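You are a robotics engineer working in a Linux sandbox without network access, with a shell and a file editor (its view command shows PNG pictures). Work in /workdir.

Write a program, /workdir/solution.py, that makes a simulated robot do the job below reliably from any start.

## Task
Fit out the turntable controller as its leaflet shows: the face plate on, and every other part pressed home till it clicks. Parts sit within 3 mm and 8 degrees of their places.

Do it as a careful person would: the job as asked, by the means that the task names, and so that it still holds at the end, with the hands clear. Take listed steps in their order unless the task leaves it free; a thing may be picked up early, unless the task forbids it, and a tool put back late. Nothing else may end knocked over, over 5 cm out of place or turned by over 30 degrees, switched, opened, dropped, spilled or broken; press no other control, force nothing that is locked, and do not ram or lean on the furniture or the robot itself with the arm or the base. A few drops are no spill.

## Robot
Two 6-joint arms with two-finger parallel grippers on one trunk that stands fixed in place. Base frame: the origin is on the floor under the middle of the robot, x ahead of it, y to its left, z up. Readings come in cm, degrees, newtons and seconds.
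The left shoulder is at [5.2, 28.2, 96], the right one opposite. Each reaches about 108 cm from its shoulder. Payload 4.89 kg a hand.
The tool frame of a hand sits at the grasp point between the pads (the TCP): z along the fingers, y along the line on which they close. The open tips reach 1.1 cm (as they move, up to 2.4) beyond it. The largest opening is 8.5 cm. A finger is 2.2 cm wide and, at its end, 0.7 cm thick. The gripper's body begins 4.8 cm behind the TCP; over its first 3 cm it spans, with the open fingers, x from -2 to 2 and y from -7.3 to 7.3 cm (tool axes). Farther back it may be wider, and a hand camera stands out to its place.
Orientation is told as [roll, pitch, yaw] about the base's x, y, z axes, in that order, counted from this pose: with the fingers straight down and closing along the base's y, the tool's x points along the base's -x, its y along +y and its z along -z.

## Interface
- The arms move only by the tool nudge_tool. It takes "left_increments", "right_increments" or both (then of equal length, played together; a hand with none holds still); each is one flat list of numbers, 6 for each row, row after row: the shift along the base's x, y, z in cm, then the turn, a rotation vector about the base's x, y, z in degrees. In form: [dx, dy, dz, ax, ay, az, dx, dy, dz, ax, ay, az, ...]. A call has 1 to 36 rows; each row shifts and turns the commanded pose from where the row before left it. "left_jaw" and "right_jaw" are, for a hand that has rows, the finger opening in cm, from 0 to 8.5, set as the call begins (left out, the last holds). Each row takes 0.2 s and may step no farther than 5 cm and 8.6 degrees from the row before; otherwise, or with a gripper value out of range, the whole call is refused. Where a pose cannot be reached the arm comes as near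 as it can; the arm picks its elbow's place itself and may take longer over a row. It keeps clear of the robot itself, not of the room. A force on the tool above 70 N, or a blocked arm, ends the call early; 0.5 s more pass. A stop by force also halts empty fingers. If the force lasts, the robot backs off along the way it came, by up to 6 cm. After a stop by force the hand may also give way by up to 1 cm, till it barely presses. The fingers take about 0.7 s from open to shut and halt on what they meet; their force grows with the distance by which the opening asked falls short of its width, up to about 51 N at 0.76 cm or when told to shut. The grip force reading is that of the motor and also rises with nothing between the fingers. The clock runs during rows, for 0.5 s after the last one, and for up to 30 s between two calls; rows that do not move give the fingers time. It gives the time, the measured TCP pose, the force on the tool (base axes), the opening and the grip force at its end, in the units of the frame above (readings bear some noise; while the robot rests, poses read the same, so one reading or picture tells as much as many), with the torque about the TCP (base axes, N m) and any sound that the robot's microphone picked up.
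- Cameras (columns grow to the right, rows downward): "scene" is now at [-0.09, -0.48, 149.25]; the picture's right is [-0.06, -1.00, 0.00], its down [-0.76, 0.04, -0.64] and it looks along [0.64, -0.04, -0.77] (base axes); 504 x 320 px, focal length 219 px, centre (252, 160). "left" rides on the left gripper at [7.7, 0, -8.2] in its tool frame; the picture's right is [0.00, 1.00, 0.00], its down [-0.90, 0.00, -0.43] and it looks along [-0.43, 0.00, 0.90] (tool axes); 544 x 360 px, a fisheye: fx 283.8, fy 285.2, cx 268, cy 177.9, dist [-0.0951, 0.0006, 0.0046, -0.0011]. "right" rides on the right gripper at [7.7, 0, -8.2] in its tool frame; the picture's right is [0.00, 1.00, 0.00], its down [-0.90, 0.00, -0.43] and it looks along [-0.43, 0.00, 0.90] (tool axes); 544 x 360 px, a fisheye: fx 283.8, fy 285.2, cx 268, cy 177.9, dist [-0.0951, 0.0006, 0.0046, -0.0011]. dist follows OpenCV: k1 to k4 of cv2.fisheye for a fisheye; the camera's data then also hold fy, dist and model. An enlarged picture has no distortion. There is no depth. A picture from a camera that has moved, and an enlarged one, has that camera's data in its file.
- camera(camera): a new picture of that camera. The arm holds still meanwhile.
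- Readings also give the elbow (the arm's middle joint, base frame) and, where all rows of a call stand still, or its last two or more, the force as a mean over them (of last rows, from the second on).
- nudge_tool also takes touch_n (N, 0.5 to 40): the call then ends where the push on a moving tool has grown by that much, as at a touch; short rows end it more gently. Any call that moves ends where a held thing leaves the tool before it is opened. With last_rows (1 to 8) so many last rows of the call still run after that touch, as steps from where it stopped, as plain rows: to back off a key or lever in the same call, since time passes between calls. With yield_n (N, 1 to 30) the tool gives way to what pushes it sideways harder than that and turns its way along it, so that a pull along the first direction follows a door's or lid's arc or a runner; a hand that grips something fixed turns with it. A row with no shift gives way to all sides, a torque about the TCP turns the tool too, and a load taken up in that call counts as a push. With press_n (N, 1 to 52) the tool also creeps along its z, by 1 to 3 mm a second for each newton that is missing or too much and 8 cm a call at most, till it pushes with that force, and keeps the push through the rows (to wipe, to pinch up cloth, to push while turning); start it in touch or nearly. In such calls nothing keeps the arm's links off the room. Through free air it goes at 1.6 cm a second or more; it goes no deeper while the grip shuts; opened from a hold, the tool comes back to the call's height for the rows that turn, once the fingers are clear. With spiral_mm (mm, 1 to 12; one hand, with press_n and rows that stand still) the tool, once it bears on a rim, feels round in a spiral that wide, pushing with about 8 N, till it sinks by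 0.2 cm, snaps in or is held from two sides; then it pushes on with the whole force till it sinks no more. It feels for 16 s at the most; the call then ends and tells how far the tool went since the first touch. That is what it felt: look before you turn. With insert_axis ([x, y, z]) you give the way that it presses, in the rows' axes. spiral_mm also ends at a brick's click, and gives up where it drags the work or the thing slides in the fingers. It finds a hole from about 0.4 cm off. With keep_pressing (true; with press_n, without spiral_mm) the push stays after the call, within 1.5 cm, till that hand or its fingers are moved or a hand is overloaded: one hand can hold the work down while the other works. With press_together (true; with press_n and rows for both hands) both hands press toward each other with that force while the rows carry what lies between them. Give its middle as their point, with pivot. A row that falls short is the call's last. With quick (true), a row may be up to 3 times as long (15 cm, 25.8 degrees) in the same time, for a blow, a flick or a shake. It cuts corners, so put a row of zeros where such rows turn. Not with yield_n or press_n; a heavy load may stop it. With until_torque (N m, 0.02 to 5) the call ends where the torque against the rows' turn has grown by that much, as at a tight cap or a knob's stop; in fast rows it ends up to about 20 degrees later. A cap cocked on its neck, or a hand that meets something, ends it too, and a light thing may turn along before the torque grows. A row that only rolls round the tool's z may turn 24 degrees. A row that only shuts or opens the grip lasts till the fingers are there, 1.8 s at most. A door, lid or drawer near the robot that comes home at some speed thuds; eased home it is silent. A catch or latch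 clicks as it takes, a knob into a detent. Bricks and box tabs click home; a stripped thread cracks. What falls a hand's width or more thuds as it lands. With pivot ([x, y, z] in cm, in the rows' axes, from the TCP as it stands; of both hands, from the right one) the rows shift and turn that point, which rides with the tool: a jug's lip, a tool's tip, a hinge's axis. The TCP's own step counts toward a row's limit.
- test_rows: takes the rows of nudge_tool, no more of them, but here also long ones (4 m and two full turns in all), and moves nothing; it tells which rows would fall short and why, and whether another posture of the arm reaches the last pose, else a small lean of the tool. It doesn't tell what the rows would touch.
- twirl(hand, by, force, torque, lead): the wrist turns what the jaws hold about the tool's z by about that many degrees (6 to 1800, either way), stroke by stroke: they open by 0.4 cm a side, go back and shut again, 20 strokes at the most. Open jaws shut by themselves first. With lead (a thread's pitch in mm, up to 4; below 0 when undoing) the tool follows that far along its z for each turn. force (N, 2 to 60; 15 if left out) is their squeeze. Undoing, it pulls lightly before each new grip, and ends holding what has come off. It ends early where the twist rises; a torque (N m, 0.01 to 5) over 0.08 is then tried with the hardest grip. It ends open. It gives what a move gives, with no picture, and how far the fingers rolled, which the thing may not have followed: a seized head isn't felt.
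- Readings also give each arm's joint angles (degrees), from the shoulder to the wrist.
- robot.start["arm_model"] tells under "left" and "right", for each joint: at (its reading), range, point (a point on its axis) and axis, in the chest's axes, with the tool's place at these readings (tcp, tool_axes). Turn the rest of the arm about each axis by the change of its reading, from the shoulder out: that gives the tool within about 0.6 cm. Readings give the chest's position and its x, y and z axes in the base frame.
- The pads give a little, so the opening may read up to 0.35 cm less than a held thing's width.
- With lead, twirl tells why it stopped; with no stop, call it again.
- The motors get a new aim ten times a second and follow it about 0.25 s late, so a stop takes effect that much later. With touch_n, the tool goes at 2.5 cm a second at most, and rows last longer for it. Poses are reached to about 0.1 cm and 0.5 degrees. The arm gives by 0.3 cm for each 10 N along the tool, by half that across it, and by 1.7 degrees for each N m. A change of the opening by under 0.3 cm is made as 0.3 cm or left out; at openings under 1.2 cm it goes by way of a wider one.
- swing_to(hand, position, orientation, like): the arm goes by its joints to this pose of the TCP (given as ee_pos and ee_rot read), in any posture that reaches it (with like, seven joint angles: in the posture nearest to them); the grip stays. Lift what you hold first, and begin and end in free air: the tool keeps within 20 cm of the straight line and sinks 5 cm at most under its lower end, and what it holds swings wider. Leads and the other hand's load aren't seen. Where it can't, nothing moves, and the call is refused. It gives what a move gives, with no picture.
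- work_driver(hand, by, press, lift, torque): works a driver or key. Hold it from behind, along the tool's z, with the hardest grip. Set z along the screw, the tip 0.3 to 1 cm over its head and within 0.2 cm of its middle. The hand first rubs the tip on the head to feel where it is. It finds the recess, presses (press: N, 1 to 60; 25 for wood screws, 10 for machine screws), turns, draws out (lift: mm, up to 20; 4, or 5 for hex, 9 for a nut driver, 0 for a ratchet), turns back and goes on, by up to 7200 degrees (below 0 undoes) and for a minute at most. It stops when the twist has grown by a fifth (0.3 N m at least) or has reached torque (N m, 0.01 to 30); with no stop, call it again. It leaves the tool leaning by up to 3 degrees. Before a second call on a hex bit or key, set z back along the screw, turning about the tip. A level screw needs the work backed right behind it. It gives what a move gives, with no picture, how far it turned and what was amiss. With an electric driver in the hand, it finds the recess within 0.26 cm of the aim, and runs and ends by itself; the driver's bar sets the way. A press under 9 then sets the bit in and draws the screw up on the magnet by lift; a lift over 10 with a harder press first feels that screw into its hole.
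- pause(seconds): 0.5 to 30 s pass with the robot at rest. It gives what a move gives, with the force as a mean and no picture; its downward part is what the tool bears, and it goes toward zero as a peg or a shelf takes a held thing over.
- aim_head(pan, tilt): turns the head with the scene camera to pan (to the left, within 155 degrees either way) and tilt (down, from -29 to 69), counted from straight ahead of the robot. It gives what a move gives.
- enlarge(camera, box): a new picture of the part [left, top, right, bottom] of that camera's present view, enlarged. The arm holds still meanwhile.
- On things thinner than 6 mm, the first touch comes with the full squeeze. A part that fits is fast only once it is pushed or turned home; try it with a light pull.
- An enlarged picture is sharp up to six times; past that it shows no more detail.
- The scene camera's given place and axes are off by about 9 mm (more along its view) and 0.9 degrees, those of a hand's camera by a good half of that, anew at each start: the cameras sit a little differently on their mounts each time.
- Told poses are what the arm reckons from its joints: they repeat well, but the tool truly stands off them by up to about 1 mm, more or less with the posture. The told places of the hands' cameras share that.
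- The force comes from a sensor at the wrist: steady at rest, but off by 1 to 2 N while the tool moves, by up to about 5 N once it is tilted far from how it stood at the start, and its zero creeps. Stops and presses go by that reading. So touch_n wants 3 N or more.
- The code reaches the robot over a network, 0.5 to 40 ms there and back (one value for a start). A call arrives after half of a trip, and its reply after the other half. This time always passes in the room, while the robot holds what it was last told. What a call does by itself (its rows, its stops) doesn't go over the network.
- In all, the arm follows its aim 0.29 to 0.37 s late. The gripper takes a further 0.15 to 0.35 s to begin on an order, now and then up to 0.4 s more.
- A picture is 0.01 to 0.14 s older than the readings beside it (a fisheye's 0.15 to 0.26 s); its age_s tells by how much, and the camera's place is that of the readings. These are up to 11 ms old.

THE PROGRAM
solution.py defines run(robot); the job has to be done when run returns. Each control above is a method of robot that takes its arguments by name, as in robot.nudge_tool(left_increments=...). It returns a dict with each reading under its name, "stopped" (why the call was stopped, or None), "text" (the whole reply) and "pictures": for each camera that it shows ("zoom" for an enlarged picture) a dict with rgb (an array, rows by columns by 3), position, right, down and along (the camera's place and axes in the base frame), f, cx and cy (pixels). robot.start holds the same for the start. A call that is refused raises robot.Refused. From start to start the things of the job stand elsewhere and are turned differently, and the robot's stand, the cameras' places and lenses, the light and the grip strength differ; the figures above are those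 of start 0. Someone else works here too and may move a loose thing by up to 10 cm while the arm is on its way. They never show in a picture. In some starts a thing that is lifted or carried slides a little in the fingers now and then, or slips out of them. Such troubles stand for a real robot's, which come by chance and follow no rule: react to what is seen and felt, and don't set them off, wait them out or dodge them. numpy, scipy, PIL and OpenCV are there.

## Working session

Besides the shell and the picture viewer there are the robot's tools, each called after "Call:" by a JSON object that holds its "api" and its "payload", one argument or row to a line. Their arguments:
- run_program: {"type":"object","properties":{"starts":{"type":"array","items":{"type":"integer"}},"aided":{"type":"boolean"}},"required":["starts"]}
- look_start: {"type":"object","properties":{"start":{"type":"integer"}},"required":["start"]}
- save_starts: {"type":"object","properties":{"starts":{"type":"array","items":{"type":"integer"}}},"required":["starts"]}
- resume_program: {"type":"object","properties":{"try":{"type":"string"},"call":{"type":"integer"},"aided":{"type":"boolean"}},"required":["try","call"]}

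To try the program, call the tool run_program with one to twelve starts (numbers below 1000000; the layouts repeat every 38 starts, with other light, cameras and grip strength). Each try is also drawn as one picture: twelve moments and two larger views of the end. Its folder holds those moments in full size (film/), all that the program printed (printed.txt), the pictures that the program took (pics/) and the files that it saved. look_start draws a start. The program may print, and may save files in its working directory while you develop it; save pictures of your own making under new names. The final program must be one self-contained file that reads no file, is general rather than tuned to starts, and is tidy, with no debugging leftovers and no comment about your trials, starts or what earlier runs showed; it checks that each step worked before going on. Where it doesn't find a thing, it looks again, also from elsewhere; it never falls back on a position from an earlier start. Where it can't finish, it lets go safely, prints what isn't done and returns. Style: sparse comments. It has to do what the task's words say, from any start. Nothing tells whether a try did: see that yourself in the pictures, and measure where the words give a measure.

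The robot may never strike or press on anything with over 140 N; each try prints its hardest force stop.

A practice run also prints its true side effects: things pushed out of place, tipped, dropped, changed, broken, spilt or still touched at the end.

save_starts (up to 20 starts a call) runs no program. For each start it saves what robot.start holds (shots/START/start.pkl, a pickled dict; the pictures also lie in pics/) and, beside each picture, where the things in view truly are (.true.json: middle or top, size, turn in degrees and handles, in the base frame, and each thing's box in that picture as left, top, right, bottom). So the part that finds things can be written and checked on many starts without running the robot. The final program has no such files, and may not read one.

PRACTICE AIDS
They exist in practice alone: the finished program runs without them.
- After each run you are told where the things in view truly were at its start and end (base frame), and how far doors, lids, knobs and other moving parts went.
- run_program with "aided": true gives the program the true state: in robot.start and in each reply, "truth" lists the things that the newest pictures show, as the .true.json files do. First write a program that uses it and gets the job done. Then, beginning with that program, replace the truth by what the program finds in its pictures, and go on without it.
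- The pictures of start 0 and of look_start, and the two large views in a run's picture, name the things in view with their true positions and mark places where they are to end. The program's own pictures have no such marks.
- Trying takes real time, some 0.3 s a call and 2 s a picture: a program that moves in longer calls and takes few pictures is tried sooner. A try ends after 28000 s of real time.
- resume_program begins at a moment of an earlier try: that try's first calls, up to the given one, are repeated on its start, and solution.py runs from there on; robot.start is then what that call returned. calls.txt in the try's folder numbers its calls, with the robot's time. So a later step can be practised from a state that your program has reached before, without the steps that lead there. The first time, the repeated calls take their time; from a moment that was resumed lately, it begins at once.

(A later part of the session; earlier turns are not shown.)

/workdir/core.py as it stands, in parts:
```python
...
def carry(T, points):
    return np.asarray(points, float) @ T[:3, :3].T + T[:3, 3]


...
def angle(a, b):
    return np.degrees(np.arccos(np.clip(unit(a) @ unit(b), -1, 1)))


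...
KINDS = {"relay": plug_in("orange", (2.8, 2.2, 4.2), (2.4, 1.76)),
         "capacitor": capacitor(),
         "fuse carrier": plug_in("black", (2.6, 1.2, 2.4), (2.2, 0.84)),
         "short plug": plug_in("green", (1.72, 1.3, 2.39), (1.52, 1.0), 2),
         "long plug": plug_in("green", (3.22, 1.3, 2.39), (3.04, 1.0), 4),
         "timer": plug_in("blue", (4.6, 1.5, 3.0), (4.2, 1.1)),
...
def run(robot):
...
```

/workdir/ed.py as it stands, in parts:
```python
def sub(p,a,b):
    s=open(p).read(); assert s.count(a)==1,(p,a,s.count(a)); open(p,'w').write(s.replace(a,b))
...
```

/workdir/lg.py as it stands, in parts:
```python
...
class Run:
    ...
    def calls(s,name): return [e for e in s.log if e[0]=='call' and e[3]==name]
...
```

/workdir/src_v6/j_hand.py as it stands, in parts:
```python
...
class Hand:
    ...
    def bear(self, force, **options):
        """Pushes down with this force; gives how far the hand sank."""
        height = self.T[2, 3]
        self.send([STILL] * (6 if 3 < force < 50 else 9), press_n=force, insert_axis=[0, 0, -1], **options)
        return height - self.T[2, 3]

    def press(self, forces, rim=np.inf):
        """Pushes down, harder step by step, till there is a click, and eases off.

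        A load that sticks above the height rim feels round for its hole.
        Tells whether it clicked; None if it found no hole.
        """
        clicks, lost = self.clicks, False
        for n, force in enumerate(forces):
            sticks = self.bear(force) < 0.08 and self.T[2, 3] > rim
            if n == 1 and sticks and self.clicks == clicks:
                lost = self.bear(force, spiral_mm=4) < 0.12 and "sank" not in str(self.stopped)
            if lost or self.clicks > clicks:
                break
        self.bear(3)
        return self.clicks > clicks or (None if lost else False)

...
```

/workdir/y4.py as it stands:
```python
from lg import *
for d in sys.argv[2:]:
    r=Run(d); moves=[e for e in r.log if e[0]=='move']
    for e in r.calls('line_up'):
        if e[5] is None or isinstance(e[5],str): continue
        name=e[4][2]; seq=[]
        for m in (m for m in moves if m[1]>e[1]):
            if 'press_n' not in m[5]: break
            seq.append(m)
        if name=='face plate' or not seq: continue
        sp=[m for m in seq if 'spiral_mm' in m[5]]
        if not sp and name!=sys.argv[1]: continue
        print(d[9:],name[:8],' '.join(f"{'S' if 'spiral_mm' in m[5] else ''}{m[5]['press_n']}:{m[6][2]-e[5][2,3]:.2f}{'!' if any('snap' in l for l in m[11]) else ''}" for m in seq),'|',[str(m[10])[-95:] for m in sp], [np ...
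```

```bash
cd /workdir && python3 y4.py none $(ls runs/01[89]_*/log.pkl runs/02[0245]_*/log.pkl | xargs -n1 dirname) 2>&1 | grep "capacito\|knob\|lens" | sed -e "s/; the commanded pose is now the measured one//" -e "s/ it sank and bears again, or is held from two sides/sank/" -e "s/array//" | cut -c1-110 | awk '{print $2,$3,$4,$5,$6,$7,$8,$9,$10}' | sort | cut -c1-80
```

```text
capacito 8:0.72 17:0.71 S17:0.10! 3:0.10 | ['sank'] [([-0.14, -0.13])]
capacito 8:0.73 17:0.73 S17:0.02! 3:0.02 | ['sank'] [([-0.09, -0.05])]
capacito 8:0.74 17:0.73 S17:0.37 27:0.07! 3:0.07 | ['sank'] [([-0.32,
capacito 8:0.76 17:0.73 S17:0.46 27:0.04! 3:0.04 | ['sank'] [([-0.01,
capacito 8:0.78 17:0.76 S17:0.35 27:0.04! 3:0.05 | ['sank'] [([-0.38,
capacito 8:0.78 17:0.77 S17:0.38 27:0.05! 3:0.05 | ['sank'] [([-0.17,
capacito 8:0.78 17:0.77 S17:0.66 27:0.09! 3:0.09 | ['sank'] [([-0.21,
capacito 8:0.79 17:0.77 S17:0.50 27:0.08! 3:0.08 | ['sank'] [([-0.18,
capacito 8:0.79 17:0.78 S17:0.58 27:0.06! 3:0.06 | ['sank'] [([-0.03,
capacito 8:0.79 17:0.79 S17:0.48 27:0.11! 3:0.11 | ['sank'] [([-0.23,
capacito 8:0.80 17:0.78 S17:0.47 27:0.17! 3:0.17 | ['sank'] [([-0.27,
capacito 8:0.81 17:0.79 S17:0.56 27:0.09! 3:0.09 | ['sank'] [([-0.14,
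capacito 8:0.91 17:0.88 S17:0.73 27:0.14! 3:0.14 | ['sank'] [([-0.21,
knob 8:1.02 17:1.01 S17:-0.05! 3:-0.05 | ['sank'] [([-0.12, 0.07])]
knob 8:1.02 17:1.01 S17:0.09 27:-0.05! 3:-0.04 | ['sank'] [([-0.13,
knob 8:1.04 17:1.04 S17:0.17 27:0.04! 3:0.04 | ['sank'] [([-0.13,
knob 8:1.09 17:1.09 S17:0.06! 3:0.06 | ['sank'] [([-0.07, -0.12])]
knob 8:1.10 17:1.09 S17:0.02! 3:0.02 | ['sank'] [([-0.07, -0.09])]
knob 8:1.10 17:1.09 S17:0.06! 3:0.05 | ['sank'] [([-0.11, -0.03])]
knob 8:1.15 17:1.15 S17:0.16 27:0.01! 3:0.01 | ['sank'] [([0.05,
knob 8:1.22 17:1.22 S17:0.09! 3:0.09 | ['sank'] [([0.1 ,
knob 8:1.23 17:1.23 S17:0.07! 3:0.07 | ['sank'] [([0.12, 0.03])]
knob 8:1.23 17:1.23 S17:0.19! 3:0.18 | ['sank'] [([-0.13, -0.04])]
lens 8:0.42 17:0.35 S17:-0.03 27:-0.08 38:-0.09 52:-0.10 3:-0.04 |
lens 8:0.42 17:0.40 S17:-0.11 27:-0.26! 3:-0.26 | ['sank'] [([-0.09,
lens 8:0.57 17:0.56 S17:0.00 27:-0.17! 3:-0.17 | ['sank'] [([-0.13,
lens 8:0.57 17:0.57 S17:-0.26! 3:-0.26 | ['sank'] [([ 0.08,
lens 8:0.63 17:0.63 S17:-0.03 27:-0.16! 3:-0.16 | ['sank'] [([-0.07,
```

```bash
cd /workdir && python3 - <<'E'
from ed import *
sub('src/j_hand.py','''            sticks = self.bear(force) < 0.08 and self.T[2, 3] > rim
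            if n == 1 and sticks and self.clicks == clicks:
                lost = self.bear(force, spiral_mm=4) < 0.12 and "sank" not in str(self.stopped)
''','''            sticks = self.bear(force) < 0.055 and self.T[2, 3] > rim
            if n == 1 and sticks and self.clicks == clicks:
                found = self.bear(force, spiral_mm=4) > 0.12 or "sank" in str(self.stopped) or self.clicks > clicks
                lost = not found and self.bear(forces[2]) < 0.11
''')
E
python3 build.py x_log.py x_job.py && python3 -c "import solution"
```

```text
(no output)
```

Call:
{"api": "run_program", "payload": {
  "starts": [1522,1531,1532,1533,1534,1535,1536,1537,1538,1539,1540,1541],
  "aided": true
}}

```text
start 1522: the program ran to its end; ended at 1158 s after 775 calls; force stops 0; side effects: none; picture: runs/028_start1522/film.png
truly, at the start (base frame, cm): controller chassis middle [65.1, 0.0, 78.0], turned -45.0 degrees; face plate middle [42.8, 15.8, 75.6], turned -42.0 degrees; orange relay middle [54.8, 28.3, 76.0], turned -18.0 degrees; fuse carrier middle [72.0, -27.1, 75.5], turned -36.0 degrees; fuse carrier middle [84.7, -15.6, 75.5], turned 74.0 degrees; short terminal plug middle [68.5, 10.0, 75.5], turned 52.0 degrees; long terminal plug middle [55.9, 12.1, 75.5], turned -65.0 degrees; timer module middle [89.6, -6.3, 75.6], turned 128.0 degrees; round capacitor middle [50.3, 24.7, 76.1], turned -149.0 degrees; fluted knob middle [68.0, -16.0, 75.7], turned -75.0 degrees; red lamp lens middle [60.5, -16.2, 75.7], turned 19.0 degrees; purple cloth middle [62.9, 36.4, 75.6], its own corners [[55.4, 46.1, 74.1], [67.6, 40.6, 74.1], [63.1, 26.2, 74.1], [59.9, 26.9, 74.1]], 26% lying open; blue work board middle [63.6, -1.4, 74.4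], turned -45.0 degrees
truly, at the end (base frame, cm): controller chassis middle [65.2, 0.1, 78.0], turned -45.0 degrees; face plate middle [62.0, -3.2, 79.0], turned -45.0 degrees; orange relay middle [63.1, 8.5, 79.8], turned -45.0 degrees; fuse carrier middle [73.2, -1.5, 78.9], turned -44.0 degrees; fuse carrier middle [70.0, 1.7, 78.9], turned 136.0 degrees; short terminal plug middle [60.2, 5.5, 78.9], turned 135.0 degrees; long terminal plug middle [63.9, 1.9, 78.9], turned 136.0 degrees; timer module middle [69.0, -3.2, 79.2], turned 136.0 degrees; round capacitor middle [66.5, 5.1, 79.7], turned 131.0 degrees; fluted knob middle [61.6, -2.9, 80.7], turned 95.0 degrees; fluted knob middle [57.5, 1.2, 80.7], turned -51.0 degrees; red lamp lens middle [66.3, -7.6, 80.6], turned 46.0 degrees; door lever middle [60.9, 90.7, 102.1], turned to -0.0 degrees (shut 0.0, open 40.0)
truly, parts that move: door lever turns from 0 (shut) to 40 (open) degrees: -0 at the start, -0 to -0 on the way, -0 at the end
The fuse carrier was not gripped; looking for it again.
All parts are fitted.
calls 775 t 1157.5 cpu 52

start 1531: the program ran to its end; ended at 1115 s after 757 calls; force stops 0; side effects: none; picture: runs/028_start1531/film.png
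truly, at the start (base frame, cm): controller chassis middle [72.8, -7.8, 78.0], turned -45.0 degrees; face plate middle [51.2, -2.6, 75.6], turned -45.0 degrees; orange relay middle [56.3, 12.7, 76.0], turned -62.0 degrees; fuse carrier middle [77.5, -31.6, 75.5], turned -54.0 degrees; fuse carrier middle [100.4, -15.5, 75.1], turned 50.0 degrees; short terminal plug middle [65.5, 13.3, 75.5], turned 49.0 degrees; long terminal plug middle [57.1, 5.3, 75.5], turned -30.0 degrees; timer module middle [67.3, -24.2, 75.6], turned 118.0 degrees; round capacitor middle [66.2, 4.9, 76.1], turned 18.0 degrees; fluted knob middle [87.8, -30.8, 75.7], turned -175.0 degrees; fluted knob middle [69.4, -30.1, 75.1], turned -39.0 degrees; red lamp lens middle [93.3, -7.8, 74.8], turned -80.0 degrees; blue work board middle [71.4, -9.2, 74.4], turned -45.0 degrees; purple cloth middle [70.0, 29.3, 75.6], its own corners [[62.5, 39.0, 74.1], [74.6, 33.5, 74.1], [70.2, 19.2, 74.1], [67.0, 19.8, 74.1]], 26% lying open
truly, at the end (base frame, cm): controller chassis middle [72.9, -7.8, 78.0], turned -45.0 degrees; face plate middle [69.7, -11.0, 79.0], turned -44.0 degrees; orange relay middle [70.8, 0.7, 79.8], turned -45.0 degrees; fuse carrier middle [80.9, -9.3, 78.9], turned 134.0 degrees; fuse carrier middle [77.7, -6.0, 78.9], turned 135.0 degrees; short terminal plug middle [67.9, -2.3, 78.9], turned 135.0 degrees; long terminal plug middle [71.6, -5.9, 78.9], turned -45.0 degrees; timer module middle [76.7, -11.0, 79.2], turned 135.0 degrees; round capacitor middle [74.3, -2.7, 79.7], turned -88.0 degrees; fluted knob middle [65.2, -6.7, 80.7], turned -153.0 degrees; fluted knob middle [69.3, -10.7, 80.7], turned -43.0 degrees; red lamp lens middle [74.0, -15.4, 80.6],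 turned -68.0 degrees; door lever middle [67.9, 83.7, 102.1], turned to -0.0 degrees (shut 0.0, open 40.0)
truly, parts that move: door lever turns from 0 (shut) to 40 (open) degrees: -0 at the start, -0 to -0 on the way, -0 at the end
The short plug slipped out of the fingers; looking for it.
All parts are fitted.
calls 757 t 1114.7 cpu 47

start 1532: the program ran to its end; ended at 968 s after 656 calls; force stops 0; side effects: none; picture: runs/028_start1532/film.png
truly, at the start (base frame, cm): controller chassis middle [73.6, -10.1, 78.0], turned -45.0 degrees; face plate middle [52.0, -5.0, 75.6], turned -45.0 degrees; orange relay middle [54.1, 0.0, 76.0], turned -52.0 degrees; fuse carrier middle [86.3, -34.8, 75.5], turned -17.0 degrees; fuse carrier middle [104.9, -21.6, 75.0], turned -45.0 degrees; short terminal plug middle [60.0, 4.8, 75.5], turned 22.0 degrees; long terminal plug middle [59.4, 9.6, 75.5], turned 84.0 degrees; timer module middle [70.4, -28.3, 75.6], turned 166.0 degrees; round capacitor middle [76.0, 3.3, 76.1], turned -174.0 degrees; fluted knob middle [94.5, -15.8, 75.7], turned 114.0 degrees; fluted knob middle [97.0, -24.1, 75.7], turned 20.0 degrees; red lamp lens middle [82.5, -38.4, 75.7], turned 63.0 degrees; purple cloth middle [73.5, 25.7, 75.6], its own corners [[66.0, 35.5, 74.1], [78.2, 30.0, 74.1], [73.7, 15.6, 74.1], [70.5, 16.3, 74.1]], 26% lying open; blue work board middle [72.2, -11.6, 74.4], turned -45.0 degrees; controller leaflet middle [101.8, 4.7, 87.3], turned -38.0 degrees
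truly, at the end (base frame, cm): controller chassis middle [73.7, -10.1, 78.0], turned -45.0 degrees; face plate middle [70.6, -13.4, 79.0], turned -44.0 degrees; orange relay middle [71.7, -1.6, 79.8], turned 135.0 degrees; fuse carrier middle [78.5, -8.4, 78.9], turned 135.0 degrees; fuse carrier middle [81.8, -11.6, 78.9], turned -45.0 degrees; short terminal plug middle [68.7, -4.6, 78.9], turned -45.0 degrees; long terminal plug middle [72.4, -8.3, 78.9], turned 135.0 degrees; timer module middle [77.6, -13.3, 79.2], turned 136.0 degrees; round capacitor middle [75.1, -5.0, 79.7], turned 113.0 degrees; fluted knob middle [70.2, -13.1, 80.7], turned 126.0 degrees; fluted knob middle [66.1, -9.0, 80.7], turned 32.0 degrees; red lamp lens middle [74.9, -17.7, 80.6], turned 80.0 degrees; door lever middle [71.5, 80.1, 102.1], turned to -0.0 degrees (shut 0.0, open 40.0)
truly, parts that move: door lever turns from 0 (shut) to 40 (open) degrees: -0 at the start, -0 to -0 on the way, -0 at the end
The capacitor slipped out of the fingers; looking for it.
All parts are fitted.
calls 656 t 968.1 cpu 37

start 1533: the program ran to its end; ended at 1157 s after 771 calls; force stops 0; side effects: none; picture: runs/028_start1533/film.png
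truly, at the start (base frame, cm): controller chassis middle [78.8, -2.1, 78.0], turned -142.0 degrees; face plate middle [56.9, -2.2, 75.6], turned -44.0 degrees; orange relay middle [62.1, 0.6, 76.0], turned -8.0 degrees; fuse carrier middle [86.2, -27.7, 75.5], turned 27.0 degrees; fuse carrier middle [85.5, -38.7, 74.6], turned 136.0 degrees; short terminal plug middle [62.9, 11.7, 75.5], turned 50.0 degrees; long terminal plug middle [67.4, -12.0, 75.5], turned -38.0 degrees; timer module middle [92.1, -33.0, 75.6], turned -103.0 degrees; round capacitor middle [68.5, 7.2, 76.1], turned 72.0 degrees; fluted knob middle [85.7, -22.0, 75.7], turned 90.0 degrees; red lamp lens middle [95.2, -1.6, 74.8], turned 162.0 degrees; purple cloth middle [77.1, 29.3, 75.6], its own corners [[69.6, 39.0, 74.1], [81.7, 33.5, 74.1], [77.2, 19.2, 74.1], [74.1, 19.8, 74.1]], 26% lying open; blue work board middle [77.2, -8.4, 74.4], turned -44.0 degrees
truly, at the end (base frame, cm): controller chassis middle [78.9, -2.0, 78.0], turned -142.0 degrees; face plate middle [76.0, 1.6, 79.0], turned -142.0 degrees; orange relay middle [87.5, -1.1, 79.8], turned -142.0 degrees; fuse carrier middle [80.0, -7.0, 78.9], turned -142.0 degrees; fuse carrier middle [76.4, -9.8, 78.9], turned -142.0 degrees; short terminal plug middle [84.9, 2.2, 78.9], turned 38.0 degrees; long terminal plug middle [80.9, -1.0, 78.9], turned 38.0 degrees; timer module middle [75.2, -5.5, 79.2], turned -142.0 degrees; round capacitor middle [83.8, -4.1, 79.7], turned -68.0 degrees; fluted knob middle [76.4, 1.8, 80.7], turned 113.0 degrees; fluted knob middle [80.9, 5.4, 80.7], turned -54.0 degrees; red lamp lens middle [71.2, -2.3, 80.6], turned -54.0 degrees
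The long plug was not gripped; looking for it again.
All parts are fitted.
calls 771 t 1157.4 cpu 46

start 1534: the program ran to its end; ended at 993 s after 683 calls; force stops 0; side effects: none; picture: runs/028_start1534/film.png
truly, at the start (base frame, cm): controller chassis middle [64.7, -11.1, 78.0], turned 40.0 degrees; face plate middle [47.2, 1.8, 75.6], turned -45.0 degrees; orange relay middle [50.3, 10.4, 76.0], turned 66.0 degrees; fuse carrier middle [94.9, -11.2, 75.5], turned -57.0 degrees; fuse carrier middle [70.1, -26.0, 75.5], turned -139.0 degrees; short terminal plug middle [63.1, 14.5, 75.5], turned -136.0 degrees; long terminal plug middle [71.9, 7.2, 75.5], turned -28.0 degrees; timer module middle [75.4, -29.2, 75.6], turned 108.0 degrees; round capacitor middle [61.6, 19.8, 76.1], turned -161.0 degrees; fluted knob middle [87.2, -17.7, 75.7], turned 111.0 degrees; fluted knob middle [98.3, -14.8, 75.7], turned -31.0 degrees; red lamp lens middle [82.5, -8.6, 75.7], turned 118.0 degrees; purple cloth middle [66.5, 32.8, 75.6], its own corners [[59.0, 42.5, 74.1], [71.1, 37.0, 74.1], [66.6, 22.7, 74.1], [63.5, 23.4, 74.1]], 26% lying open; blue work board middle [67.4, -4.7, 74.4], turned -45.0 degrees
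truly, at the end (base frame, cm): controller chassis middle [64.8, -11.0, 78.0], turned 40.0 degrees; face plate middle [67.7, -14.5, 79.0], turned 40.0 degrees; orange relay middle [56.2, -12.4, 79.8], turned 40.0 degrees; fuse carrier middle [67.0, -3.1, 78.9], turned -140.0 degrees; fuse carrier middle [63.5, -6.1, 78.9], turned -140.0 degrees; short terminal plug middle [58.9, -15.5, 78.9], turned -140.0 degrees; long terminal plug middle [62.9, -12.2, 78.9], turned 40.0 degrees; timer module middle [68.3, -7.5, 79.2], turned -141.0 degrees; round capacitor middle [59.8, -9.2, 79.7], turned 145.0 degrees; fluted knob middle [63.0, -18.6, 80.7], turned 110.0 degrees; fluted knob middle [67.5, -14.8, 80.7], turned -30.0 degrees; red lamp lens middle [72.5, -10.5, 80.6], turned 102.0 degrees; door lever middle [64.4, 87.2, 102.1], turned to -0.0 degrees (shut 0.0, open 40.0)
truly, parts that move: door lever turns from 0 (shut) to 40 (open) degrees: -0 at the start, -0 to -0 on the way, -0 at the end
All parts are fitted.
calls 683 t 993.4 cpu 47

start 1535: the program ran to its end; ended at 1058 s after 706 calls; force stops 0; side effects: none; picture: runs/028_start1535/film.png
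truly, at the start (base frame, cm): controller chassis middle [77.1, -2.6, 78.0], turned -77.0 degrees; face plate middle [53.6, 8.4, 75.6], turned 148.0 degrees; orange relay middle [66.8, 21.8, 76.0], turned -173.0 degrees; fuse carrier middle [103.0, -11.3, 75.5], turned -52.0 degrees; fuse carrier middle [82.6, -23.1, 75.5], turned 35.0 degrees; short terminal plug middle [66.3, 12.0, 75.5], turned 55.0 degrees; long terminal plug middle [58.2, 12.8, 76.1], turned -44.0 degrees; timer module middle [82.8, -32.2, 75.6], turned -89.0 degrees; round capacitor middle [60.9, 16.5, 76.1], turned -120.0 degrees; fluted knob middle [94.6, -18.4, 75.7], turned -94.0 degrees; fluted knob middle [90.5, -15.6, 75.7], turned -148.0 degrees; red lamp lens middle [74.6, -19.9, 75.7], turned -148.0 degrees; purple cloth middle [73.5, 32.8, 75.6], its own corners [[66.0, 42.5, 74.1], [78.2, 37.0, 74.1], [73.7, 22.7, 74.1], [70.5, 23.4, 74.1]], 26% lying open; blue work board middle [74.7, -4.6, 74.4], turned -44.0 degrees
truly, at the end (base frame, cm): controller chassis middle [77.2, -2.5, 78.0], turned -77.0 degrees; face plate middle [72.8, -3.5, 79.0], turned -77.0 degrees; orange relay middle [80.0, 5.8, 79.8], turned 102.0 degrees; fuse carrier middle [82.2, -3.6, 78.9], turned -77.0 degrees; fuse carrier middle [83.2, -8.2, 79.0], turned 103.0 degrees; short terminal plug middle [76.0, 4.8, 78.9], turned 103.0 degrees; long terminal plug middle [77.1, -0.3, 78.9], turned -77.0 degrees; timer module middle [78.7, -7.3, 79.2], turned -77.0 degrees; round capacitor middle [81.1, 1.0, 79.7], turned -144.0 degrees; fluted knob middle [72.6, -3.1, 80.7], turned -80.0 degrees; fluted knob middle [71.3, 2.5, 80.7], turned -129.0 degrees; red lamp lens middle [74.1, -9.6, 80.6],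 turned -131.0 degrees
The fuse carrier was not gripped; looking for it again.
All parts are fitted.
calls 706 t 1057.7 cpu 44

start 1536: the program ran to its end; ended at 1042 s after 720 calls; force stops 0; side effects: none; picture: runs/028_start1536/film.png
truly, at the start (base frame, cm): controller chassis middle [70.3, -5.7, 78.0], turned -45.0 degrees; face plate middle [47.7, 0.5, 75.6], turned -45.0 degrees; orange relay middle [74.3, 5.7, 76.0], turned 161.0 degrees; fuse carrier middle [68.5, -24.8, 75.5], turned 113.0 degrees; fuse carrier middle [88.3, -14.2, 75.5], turned 32.0 degrees; short terminal plug middle [60.1, 11.7, 75.5], turned -108.0 degrees; long terminal plug middle [67.7, 14.0, 75.5], turned 75.0 degrees; timer module middle [77.0, -20.8, 75.6], turned 146.0 degrees; round capacitor middle [54.3, 9.0, 76.1], turned -142.0 degrees; fluted knob middle [84.5, -19.2, 75.7], turned 148.0 degrees; fluted knob middle [80.3, -25.2, 75.7], turned 0.0 degrees; red lamp lens middle [74.7, -28.2, 75.7], turned 36.0 degrees; purple cloth middle [66.5, 32.8, 75.6], its own corners [[59.0, 42.5, 74.1], [71.1, 37.0, 74.1], [66.6, 22.7, 74.1], [63.5, 23.4, 74.1]], 26% lying open; blue work board middle [67.8, -6.2, 74.4], turned -45.0 degrees
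truly, at the end (base frame, cm): controller chassis middle [70.4, -5.7, 78.0], turned -45.0 degrees; face plate middle [67.1, -8.9, 79.0], turned -45.0 degrees; orange relay middle [68.4, 2.8, 79.8], turned 135.0 degrees; fuse carrier middle [78.4, -7.2, 78.9], turned 136.0 degrees; fuse carrier middle [75.2, -4.0, 78.9], turned -45.0 degrees; short terminal plug middle [65.4, -0.2, 78.9], turned -45.0 degrees; long terminal plug middle [69.1, -3.8, 78.9], turned 134.0 degrees; timer module middle [74.2, -8.9, 79.2], turned 135.0 degrees; round capacitor middle [71.8, -0.6, 79.7], turned -153.0 degrees; fluted knob middle [66.8, -8.6, 80.7], turned 169.0 degrees; fluted knob middle [62.7, -4.5, 80.7], turned 14.0 degrees; red lamp lens middle [71.5, -13.3, 80.6], turned 40.0 degrees; door lever middle [64.4, 87.2, 102.1], turned to -0.0 degrees (shut 0.0, open 40.0)
truly, parts that move: door lever turns from 0 (shut) to 40 (open) degrees: -0 at the start, -0 to -0 on the way, -0 at the end
The knob was not gripped; looking for it again.
All parts are fitted.
calls 720 t 1042.3 cpu 45

start 1537: the program ran to its end; ended at 1139 s after 764 calls; force stops 0; side effects: none; picture: runs/028_start1537/film.png
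truly, at the start (base frame, cm): controller chassis middle [65.1, 0.0, 78.0], turned -45.0 degrees; face plate middle [49.9, -0.6, 75.6], turned -43.0 degrees; orange relay middle [48.2, 9.0, 76.0], turned -146.0 degrees; fuse carrier middle [74.6, -27.6, 75.5], turned 161.0 degrees; fuse carrier middle [88.4, -2.5, 74.6], turned -55.0 degrees; short terminal plug middle [38.7, 10.9, 75.5], turned 47.0 degrees; long terminal plug middle [60.3, 22.2, 75.5], turned -141.0 degrees; timer module middle [94.3, -8.8, 75.1], turned 126.0 degrees; round capacitor middle [49.9, 20.1, 76.1], turned -52.0 degrees; fluted knob middle [77.6, 2.5, 75.7], turned 64.0 degrees; fluted knob middle [66.2, -22.1, 75.7], turned 132.0 degrees; red lamp lens middle [84.9, -17.6, 75.7], turned 162.0 degrees; purple cloth middle [62.9, 36.4, 75.6], its own corners [[55.4, 46.1, 74.1], [67.6, 40.6, 74.1], [63.1, 26.2, 74.1], [59.9, 26.9, 74.1]], 26% lying open; controller leaflet middle [94.3, 11.1, 87.3], turned -48.0 degrees; blue work board middle [63.6, -1.4, 74.4], turned -45.0 degrees
truly, at the end (base frame, cm): controller chassis middle [65.2, 0.1, 78.0], turned -45.0 degrees; face plate middle [62.0, -3.2, 79.0], turned -45.0 degrees; orange relay middle [63.1, 8.5, 79.9], turned 135.0 degrees; fuse carrier middle [73.2, -1.5, 78.9], turned 133.0 degrees; fuse carrier middle [70.0, 1.8, 78.9], turned -46.0 degrees; short terminal plug middle [60.2, 5.6, 78.9], turned 134.0 degrees; long terminal plug middle [63.9, 1.9, 78.9], turned -45.0 degrees; timer module middle [69.0, -3.2, 79.2], turned 135.0 degrees; round capacitor middle [66.6, 5.2, 79.6], turned 82.0 degrees; fluted knob middle [57.5, 1.2, 80.7], turned 73.0 degrees; fluted knob middle [61.6, -2.9, 80.7], turned 145.0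 degrees; red lamp lens middle [66.3, -7.6, 80.6], turned 175.0 degrees
The face plate slipped out of the fingers; looking for it.
All parts are fitted.
calls 764 t 1138.7 cpu 49

start 1538: the program ran to its end; ended at 1013 s after 670 calls; force stops 0; side effects: none; picture: runs/028_start1538/film.png
truly, at the start (base frame, cm): controller chassis middle [75.0, -5.0, 78.0], turned -46.0 degrees; face plate middle [51.5, 3.7, 75.6], turned 126.0 degrees; orange relay middle [65.3, 6.8, 76.0], turned -139.0 degrees; fuse carrier middle [73.1, -25.0, 75.5], turned -21.0 degrees; fuse carrier middle [90.2, -2.9, 75.5], turned 179.0 degrees; short terminal plug middle [56.8, 8.4, 75.5], turned 56.0 degrees; long terminal plug middle [60.7, 3.1, 75.5], turned 132.0 degrees; timer module middle [90.8, -16.4, 75.6], turned -6.0 degrees; round capacitor middle [58.3, 15.1, 76.1], turned -55.0 degrees; fluted knob middle [95.3, -23.0, 75.7], turned 44.0 degrees; fluted knob middle [72.3, -18.6, 75.7], turned -44.0 degrees; red lamp lens middle [75.7, -21.9, 75.7], turned 75.0 degrees; purple cloth middle [73.5, 32.8, 75.6], its own corners [[66.0, 42.5, 74.1], [78.2, 37.0, 74.1], [73.7, 22.7, 74.1], [70.5, 23.4, 74.1]], 26% lying open
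truly, at the end (base frame, cm): controller chassis middle [75.1, -5.0, 78.0], turned -46.0 degrees; face plate middle [71.8, -8.2, 79.0], turned -46.0 degrees; orange relay middle [73.3, 3.5, 79.8], turned 133.0 degrees; fuse carrier middle [83.0, -6.8, 79.0], turned -46.0 degrees; fuse carrier middle [79.9, -3.5, 78.9], turned -45.0 degrees; short terminal plug middle [70.3, 0.6, 78.9], turned 133.0 degrees; long terminal plug middle [73.9, -3.2, 78.9], turned 133.0 degrees; timer module middle [78.8, -8.4, 79.2], turned -46.0 degrees; round capacitor middle [76.6, 0.0, 79.6], turned 107.0 degrees; fluted knob middle [67.5, -3.7, 80.7], turned 67.0 degrees; fluted knob middle [71.5, -7.9, 80.7], turned -40.0 degrees; red lamp lens middle [76.0, -12.7, 80.6], turned 81.0 degrees
All parts are fitted.
calls 670 t 1012.9 cpu 38

start 1539: the program ran to its end; ended at 709 s after 514 calls; force stops 0; side effects: none; picture: runs/028_start1539/film.png
truly, at the start (base frame, cm): controller chassis middle [76.1, 3.7, 78.0], turned 139.0 degrees; face plate middle [55.0, 6.7, 75.6], turned 139.0 degrees; orange relay middle [59.0, 17.4, 76.0], turned 36.0 degrees; fuse carrier middle [78.0, -15.2, 75.5], turned 20.0 degrees; short terminal plug middle [67.0, 22.4, 75.5], turned -68.0 degrees; long terminal plug middle [78.4, 16.3, 75.5], turned -45.0 degrees; timer module middle [83.3, -24.9, 75.6], turned 141.0 degrees; round capacitor middle [72.3, 22.6, 76.1], turned 11.0 degrees; fluted knob middle [79.6, -20.4, 75.7], turned -62.0 degrees; fluted knob middle [90.3, 10.9, 75.1], turned -49.0 degrees; red lamp lens middle [85.9, -15.0, 75.7], turned 111.0 degrees; blue work board middle [73.5, 4.1, 74.4], turned -44.0 degrees
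truly, at the end (base frame, cm): controller chassis middle [76.1, 3.7, 78.0], turned 139.0 degrees; face plate middle [55.0, 6.7, 75.6], turned 139.0 degrees; orange relay middle [78.7, -4.7, 79.8], turned 139.0 degrees; fuse carrier middle [78.0, -15.2, 75.5], turned 20.0 degrees; fuse carrier middle [71.4, 1.7, 78.9], turned 139.0 degrees; short terminal plug middle [67.0, 22.4, 75.5], turned -68.0 degrees; long terminal plug middle [78.4, 16.3, 75.5], turned -45.0 degrees; timer module middle [83.3, -24.9, 75.6], turned 141.0 degrees; round capacitor middle [75.0, -1.5, 79.7], turned -37.0 degrees; fluted knob middle [79.6, -20.4, 75.7], turned -62.0 degrees; fluted knob middle [90.3, 10.9, 75.1], turned -49.0 degrees; red lamp lens middle [85.9, -15.0, 75.7], turned 111.0 degrees
The fuse carrier slipped out of the fingers; looking for it.
The fuse carrier slipped out of the fingers; looking for it.
Stopped: GiveUp('the fuse carrier could not be fitted')
Not fitted: fuse carrier, short plug, long plug, timer, face plate, knob, knob, lens
calls 514 t 708.8 cpu 43

start 1540: the program ran to its end; ended at 1158 s after 773 calls; force stops 0; side effects: none; picture: runs/028_start1540/film.png
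truly, at the start (base frame, cm): controller chassis middle [76.1, -14.0, 78.0], turned -118.0 degrees; face plate middle [54.1, -5.3, 75.6], turned -45.0 degrees; orange relay middle [72.2, 10.0, 76.0], turned -130.0 degrees; fuse carrier middle [96.5, -28.8, 75.5], turned -77.0 degrees; fuse carrier middle [73.8, -33.9, 75.2], turned -67.0 degrees; short terminal plug middle [62.8, -3.2, 75.5], turned -125.0 degrees; long terminal plug middle [61.0, 7.0, 75.5], turned -132.0 degrees; timer module middle [101.5, -18.9, 75.6], turned 94.0 degrees; round capacitor middle [54.9, 7.0, 76.1], turned -39.0 degrees; fluted knob middle [82.8, -33.3, 75.7], turned 158.0 degrees; fluted knob middle [86.8, -30.0, 75.7], turned 19.0 degrees; red lamp lens middle [99.3, -10.0, 74.8], turned -124.0 degrees; purple cloth middle [73.5, 25.7, 75.6], its own corners [[66.0, 35.5, 74.1], [78.2, 30.0, 74.1], [73.7, 15.6, 74.1], [70.5, 16.3, 74.1]], 26% lying open; blue work board middle [74.2, -12.0, 74.4], turned -45.0 degrees
truly, at the end (base frame, cm): controller chassis middle [76.2, -14.0, 78.0], turned -118.0 degrees; face plate middle [72.2, -11.8, 79.0], turned -118.0 degrees; orange relay middle [83.7, -9.6, 79.8], turned -117.0 degrees; fuse carrier middle [79.2, -18.1, 78.9], turned -119.0 degrees; fuse carrier middle [77.0, -22.2, 78.9], turned -118.0 degrees; short terminal plug middle [80.1, -7.6, 78.9], turned 61.0 degrees; long terminal plug middle [77.6, -12.2, 78.9], turned -118.0 degrees; timer module middle [74.2, -18.6, 79.2], turned 62.0 degrees; round capacitor middle [81.4, -13.9, 79.7], turned 67.0 degrees; fluted knob middle [72.3, -11.4, 80.7], turned 171.0 degrees; fluted knob middle [75.1, -6.3, 80.7], turned 39.0 degrees; red lamp lens middle [69.2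, -17.2, 80.6], turned 172.0 degrees; door lever middle [71.5, 80.1, 102.1], turned to -0.0 degrees (shut 0.0, open 40.0)
truly, parts that move: door lever turns from 0 (shut) to 40 (open) degrees: -0 at the start, -0 to -0 on the way, -0 at the end
All parts are fitted.
calls 773 t 1157.9 cpu 54

start 1541: the program ran to its end; ended at 1132 s after 748 calls; force stops 0; side effects: none; picture: runs/028_start1541/film.png
truly, at the start (base frame, cm): controller chassis middle [58.8, 5.8, 78.0], turned -132.0 degrees; face plate middle [41.1, 20.1, 75.6], turned -40.0 degrees; orange relay middle [67.2, 18.2, 76.0], turned -137.0 degrees; fuse carrier middle [64.3, -13.4, 75.5], turned -114.0 degrees; fuse carrier middle [92.8, -1.7, 75.0], turned -93.0 degrees; short terminal plug middle [63.3, 22.4, 75.5], turned -80.0 degrees; long terminal plug middle [47.1, 8.7, 75.5], turned -138.0 degrees; timer module middle [73.6, -14.5, 75.6], turned 19.0 degrees; round capacitor middle [57.7, 20.4, 76.1], turned 174.0 degrees; fluted knob middle [81.7, 7.2, 75.7], turned -170.0 degrees; fluted knob middle [89.0, -5.5, 75.7], turned -174.0 degrees; red lamp lens middle [69.7, -21.5, 75.7], turned 57.0 degrees; purple cloth middle [62.9, 43.4, 75.6], its own corners [[55.4, 53.1, 74.1], [67.6, 47.6, 74.1], [63.1, 33.3, 74.1], [59.9, 34.0, 74.1]], 26% lying open; controller leaflet middle [91.7, 23.4, 87.3], turned -48.0 degrees; blue work board middle [63.7, 4.7, 74.4], turned -46.0 degrees
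truly, at the end (base frame, cm): controller chassis middle [58.8, 5.7, 78.0], turned -132.0 degrees; face plate middle [55.4, 8.8, 79.0], turned -131.0 degrees; orange relay middle [67.2, 8.3, 79.8], turned -132.0 degrees; fuse carrier middle [60.8, 1.0, 78.9], turned -132.0 degrees; fuse carrier middle [57.8, -2.4, 78.9], turned -132.0 degrees; short terminal plug middle [64.1, 11.0, 78.9], turned -132.0 degrees; long terminal plug middle [60.6, 7.1, 78.9], turned -132.0 degrees; timer module middle [55.8, 1.7, 79.2], turned -131.0 degrees; round capacitor middle [64.0, 4.6, 79.6], turned -103.0 degrees; fluted knob middle [59.5, 13.4, 80.7], turned -170.0 degrees; fluted knob middle [55.7, 9.1, 80.7], turned -150.0 degrees; red lamp lens middle [51.3, 4.2, 80.6], turned 63.0 degrees; purple cloth middle [62.9, 43.4, 75.6], its own corners [[55.4, 53.1, 74.1], [67.6, 47.6, 74.1], [63.1, 33.3, 74.1], [59.9, 34.0, 74.1]], 26% lying open
The fuse carrier was not gripped; looking for it again.
All parts are fitted.
calls 748 t 1131.8 cpu 53
```

```bash
cd /workdir; python3 tr.py runs/028_start1539 | cut -c1-190 | sed -n '/PLAN fuse/,$p' | head -50;  python3 tr.py runs/028_start1539 170 520 | grep "read\|MAP\|inspect" | cut -c1-120 | head -60
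```

```text
194 PLAN fuse carrier at [ 93.9 -10.7  75.6] tilt 90 ('right', 'lean 15/15', 'w 2.6', 'gape 4.3', 'board 90', array([56.9, 17.1, 75.5])) cpu 2.6
203 210 set_down Slipped()
211 318 r5 jaw=0.0 [57.68 17.9  78.8 ] [ -0. -18.  46.] F [-1.  1.  0.] w 0.0 the held thing left the tool; the 
212 219 inspect black [57.7 18.  75.7] True
212 219 recover None
222 PLAN fuse carrier at [56.8 17.1 75.5] tilt 89 ('left', 'lean 29/60', 'w 2.6', 'gape 4.3', 'board 0', array([57.6, 23.6, 74.9])) cpu 0.3
241 PLAN fuse carrier at [57.6 23.6 74.9] tilt 0 ('left', 'lean 0/0', 'w 1.2', 'gape 2.9', 'seat', array([71.5,  1.7, 77.7])) cpu 0.3
254 385 l23  [61.52 17.38 83.54] [ 0.  1. -6.] F [-1. -0.  0.] w 0.0 the held thing left the tool; the 
251 254 insert Slipped()
281 MAP 16 []
256 281 recover None
281 287 inspect black [59.6 20.9 75.5] True
288 PLAN fuse carrier at [59.5 20.4 74.9] tilt 1 ('left', 'lean 1/0', 'w 1.2', 'gape 2.9', 'seat', array([71.5,  1.7, 77.7])) cpu 0.2
308 450 l6 press_n=27 [71.31  1.74 81.49] [ -0.  -0. -41.] F [-3. -1. 26.] w 1.25 heard: snap
321 NOTE check fuse carrier True False True (array([ 0.08, -0.06,  0.92]), 0.71)
321 331 inspect black [90.1 10.7 75.5] True
331 343 inspect black [ 78.  -15.3  75.5] True
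373 379 inspect black [ 79.6 -19.8  75.5] True
403 MAP 12 []
425 425 fallen_at None
425 SEARCH fuse carrier False
443 MAP 12 []
500 MAP 12 []
176   read fuse carrier sc 0.43 lead 0.25 tilt 90 [ 94.96 -11.2   75.55]
170 176 inspect black [ 95.1 -11.2  75.5] True
219   read fuse carrier sc 0.44 lead 0.23 tilt 89 [57.67 17.98 75.51]
212 219 inspect black [57.7 18.  75.7] True
256 263 inspect black [61.5 17.4 75.7] False
281 MAP 16 []
287   read fuse carrier sc 0.46 lead 0.28 tilt 1 [59.54 20.41 76.11]
281 287 inspect black [59.6 20.9 75.5] True
327   read knob sc 0.23 lead 0.19 tilt 87 [90.26 10.82 75.09]
331   read knob sc 0.48 lead 0.39 tilt 89 [90.28 10.84 75.13]
321 331 inspect black [90.1 10.7 75.5] True
337   read knob sc 0.21 lead 0.04 tilt 92 [ 77.9  -15.73  75.97]
340   read knob sc 0.11 lead 0.08 tilt 92 [ 77.97 -15.68  75.16]
343   read knob sc 0.07 lead 0.05 tilt 92 [ 78.04 -15.65  75.11]
331 343 inspect black [ 78.  -15.3  75.5] True
343 355 inspect black [65.5 33.2 75.5] False
355 361 inspect black [70.  30.7 75.5] False
361 361 inspect black [83.2 25.7 75.5] False
361 367 inspect black [65.1 40.4 75.5] False
367 373 inspect black [44.8 19.6 75.5] False
379   read knob sc 0.81 lead 0.56 tilt 0 [ 79.6  -20.38  75.74]
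373 379 inspect black [ 79.6 -19.8  75.5] True
379 385 inspect black [76.3 26.1 75.5] False
403 MAP 12 []
412   read fuse carrier sc -0.53 lead 0.02 tilt 49 [29.36 17.8  74.74]
403 416 inspect black [30.9 17.9 75.5] False
443 MAP 12 []
443 452 inspect black [30.3 18.4 75.5] False
461   read fuse carrier sc -0.41 lead 0.01 tilt 94 [37.   11.08 75.31]
464   read fuse carrier sc -0.43 lead 0.02 tilt 89 [36.81 11.17 75.28]
452 464 inspect black [35.1 14.5 75.5] False
470   read fuse carrier sc -0.41 lead 0.00 tilt 86 [33.92 28.57 75.35]
464 476 inspect black [38.  31.8 75.5] False
476 482 inspect black [54.3 -3.  75.5] False
500 MAP 12 []
500 500 inspect black [83.1 25.4 75.5] False
500 506 inspect black [65.3 41.4 75.5] False
506 512 inspect black [69.5 30.8 75.5] False
```

```bash
cd /workdir && cat src/h_pose.py; python3 - <<'E'
from lg import *
import subprocess
r=Run('runs/028_start1539'); ks=[k for k in sorted(r.pics) if 331<k<=343]
print(ks); subprocess.run(['python3','mont.py','4','340']+[r.pics[k] for k in ks])
for e in r.calls('read_part'):
    if 331<e[1]<=343: print(e[1],[(round(s,2),n,round(angle(T[:3,2],Z)),carry(T,KINDS[n].middle).round(1).tolist()) for s,n,T in e[5][:4]], e[4][2])
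E
```

```text
# ---------------------------------------------------------------- how a part lies

def resting_turns(kind):
    """The ways in which a part can rest on a level top, heading aside."""
    turns = [np.eye(3), turn(X, 90), turn(X, 180)]
    return turns if kind.round else turns + [turn(Y, 90)]


def trial_turns(kind):
    """Orientations to try, and which of them are resting ones."""
    resting = [turn(Z, yaw) @ R for R in resting_turns(kind) for yaw in range(0, 360, 6)]
    n = np.arange(500)
    angles = np.column_stack([n * 137.508, np.degrees(np.arccos(1 - (2 * n + 1) / len(n))), 0 * n])
    angles = np.vstack([angles + (0, 0, roll) for roll in range(0, 1 if kind.round else 180, 10)])
    turns = np.concatenate([resting, Rotation.from_euler("ZYZ", angles, degrees=True).as_matrix()])
    return turns, np.arange(len(turns)) < len(resting)


def apart(kind, R, others):
    """The angles between one orientation and others, counting a part's symmetry."""
    agree = others[..., :, 2] @ R[:, 2]
    if not kind.round:
        agree = np.minimum(agree, np.abs(others[..., :, 0] @ R[:, 0]))
    return np.degrees(np.arccos(np.clip(agree, -1, 1)))


def touching_planes(view, outline):
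    """Planes through the camera that touch an outline, as rows of normal and offset."""
    t = np.arange(24) * np.pi / 12
    ways = np.column_stack([np.cos(t), np.sin(t)])
    reach = outline @ ways.T
    normals = unit(np.column_stack([view.f * ways, ways @ view.centre - reach.max(0)])) @ view.T[:3, :3].T
    return np.column_stack([normals, normals @ view.eye])[view.shows(outline[reach.argmax(0)], 1)]


def loss(gap):
    """A patch may be too large, by a shadow or a neighbour, more often than too small."""
    return np.log1p((gap / 0.06) ** 2) * np.where(gap > 0, 1, 1.5)


def likely_poses(kind, planes, count):
    """The poses, each unlike the others, in which a part fills the space between the planes best."""
    turns, resting = trial_turns(kind)
    normals = planes[:, :3]
    room = planes[:, 3] - (np.float32(normals @ turns) @ np.float32(kind.corners.T)).max(2)
    weight = np.ones_like(room)
    for width in (0.3, 0.15, 0.08, 0.08):
        H = (weight @ (normals[:, :, None] * normals[:, None]).reshape(-1, 9)).reshape(-1, 3, 3)
        places = np.linalg.solve(H + 1e-9 * np.eye(3), ((weight * room) @ normals)[..., None])[..., 0]
        gap = room - places @ normals.T
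        weight = np.where(gap > 0, 1, 1.5) / (1 + (gap / width) ** 2)
    cost, poses = loss(gap).mean(1), []
    for free in (resting.copy(), ~resting):
        for _ in range(count):
            if free.any():
                best = np.flatnonzero(free)[cost[free].argmin()]
                poses.append(pose(turns[best], places[best]))
                free &= apart(kind, turns[best], turns) > 25
    return poses


def at_rest(kind, T):
    """The resting pose nearest to T, and how far it is turned from T."""
    up = T[2, :3]
    ways = [Z, -Z] + ([unit(up * (1, 1, 0))] if kind.round else [X, -X, Y, -Y])
    way = T[:3, :3] @ max(ways, key=lambda w: w @ up)
    R = swing(way, Z) @ T[:3, :3]
    return pose(R, carry(T, kind.middle) - R @ kind.middle), angle(way, Z)


def lowest(kind, T):
    return carry(T, kind.corners)[:, 2].min()


def end_marks(kind, T, view):
    """How well the ends that face the camera agree with a light top and a plain foot: -1 to 1."""
    facing = unit(view.eye - T[:3, 3]) @ T[:3, 2]
    if kind.colour not in ("purple", "black") or not kind.round or abs(facing) < 0.2:
        return 0.0
    t = np.arange(12) * np.pi / 6
    ring = 0.55 * np.column_stack([np.cos(t), np.sin(t), 0 * t]) + (0, 0, kind.size[2] * (facing > 0))
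    pixels, scale = view.project(carry(T, ring))[None], view.scale(T[:3, 3])
    if kind.colour == "purple":
        light = view.sample(pixels, colour_mask(view, "purple", scale)) == 0
    else:
        light = view.sample(pixels).mean(2) > 0.68 * view.sample(pixels, surroundings(view, scale)).mean(2)
    return (2 * light.mean() - 1) * np.sign(facing)


def twins(kind, T):
    """The poses that give a part much the same outline as pose T."""
    turns = [np.eye(3), turn(X, 180)]
    if kind.colour == "white":
        turns += [turn(Y, 180), turn(Z, 180)]
    elif not kind.round and abs(kind.size[0] - kind.size[2]) < 0.9:
        turns += [turn(Y, 90), turn(Y, -90)]
    return [T @ pose(R, kind.middle - R @ kind.middle) for R in turns]


def read_part(names, views, point, levels, guesses=()):
    """Which of these kinds of part lies at the point, and how: a list of (score, name, pose), best first.

    levels: the heights on which it may rest. Guesses come with a part that fell among the chassis' fittings.
    """
    colour, fallen = KINDS[names[0]].colour, bool(guesses)
    bounds = []
    for strict in (False, True) if colour == "black" or fallen else (False,):
        outlines = [(v, outline_near(v, colour, point, 1.5, strict)) for v in views]
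        planes = [touching_planes(v, outline) for v, outline in outlines if outline is not None]
        if len(planes) > 1 and sum(map(len, planes)) > 12:
            bounds.append(np.vstack(planes))
    readings = []
    for name in names:
        kind, tried = KINDS[name], []
        starts = [T for planes in bounds for T in likely_poses(kind, planes, 3)]
        if fallen:
            starts = [U for T in starts for U in twins(kind, T) if colour != "white" or U[2, 2] > 0]
            starts += [T for T in guesses if np.linalg.norm(carry(T, kind.middle) - point) < kind.radius + 0.5]
        for T in starts:
            if any(np.linalg.norm(T - U) < 0.2 for U in tried):
                continue
            tried.append(T)
            T, support = match(kind.shape, T, views, (0.25, 0.14, 0.08, 0.04, 0.025)[not fallen:], (0.5, 15))
            corners = carry(T, kind.corners)
            misfit = min((loss(p[:, 3] - (p[:, :3] @ corners.T).max(1)).mean() for p in bounds), default=3)
            adrift = np.abs(lowest(kind, T) - np.array(levels)).min()
            adrift *= not (fallen and levels[0] < lowest(kind, T) < levels[1])
            score = support - (0.06 if fallen else 0.12) * misfit - 0.2 * min(adrift, 1)
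            score -= (0.02 if fallen else 0.06) * min(at_rest(kind, T)[1] / 8, 1)
            readings.append((score + 0.1 * np.mean([end_marks(kind, T, v) for v in views]), name, T))
    return sorted(readings, key=lambda reading: -reading[0])
[334, 337, 340, 343]
337 [(np.float64(0.21), 'knob', 92, [77.9, -15.7, 76.0]), (np.float64(0.2), 'knob', 92, [77.9, -15.7, 76.0]), (np.float64(0.17), 'knob', 88, [77.9, -15.7, 76.0]), (np.float64(0.16), 'knob', 88, [77.9, -15.7, 76.0])] [ 78.068 -15.644  75.535]
340 [(np.float64(0.11), 'knob', 92, [78.0, -15.7, 75.2]), (np.float64(0.1), 'knob', 92, [78.0, -15.7, 75.1]), (np.float64(0.03), 'fuse carrier', 5, [78.0, -15.5, 75.2]), (np.float64(0.03), 'knob', 89, [78.0, -15.7, 75.2])] [ 78.068 -15.644  75.535]
343 [(np.float64(0.07), 'knob', 92, [78.0, -15.6, 75.1]), (np.float64(0.07), 'knob', 92, [78.0, -15.7, 75.1]), (np.float64(0.03), 'fuse carrier', 2, [78.0, -15.6, 75.0]), (np.float64(-0.04), 'fuse carrier', 6, [78.1, -15.7, 75.0])] [ 78.068 -15.644  75.535]
```

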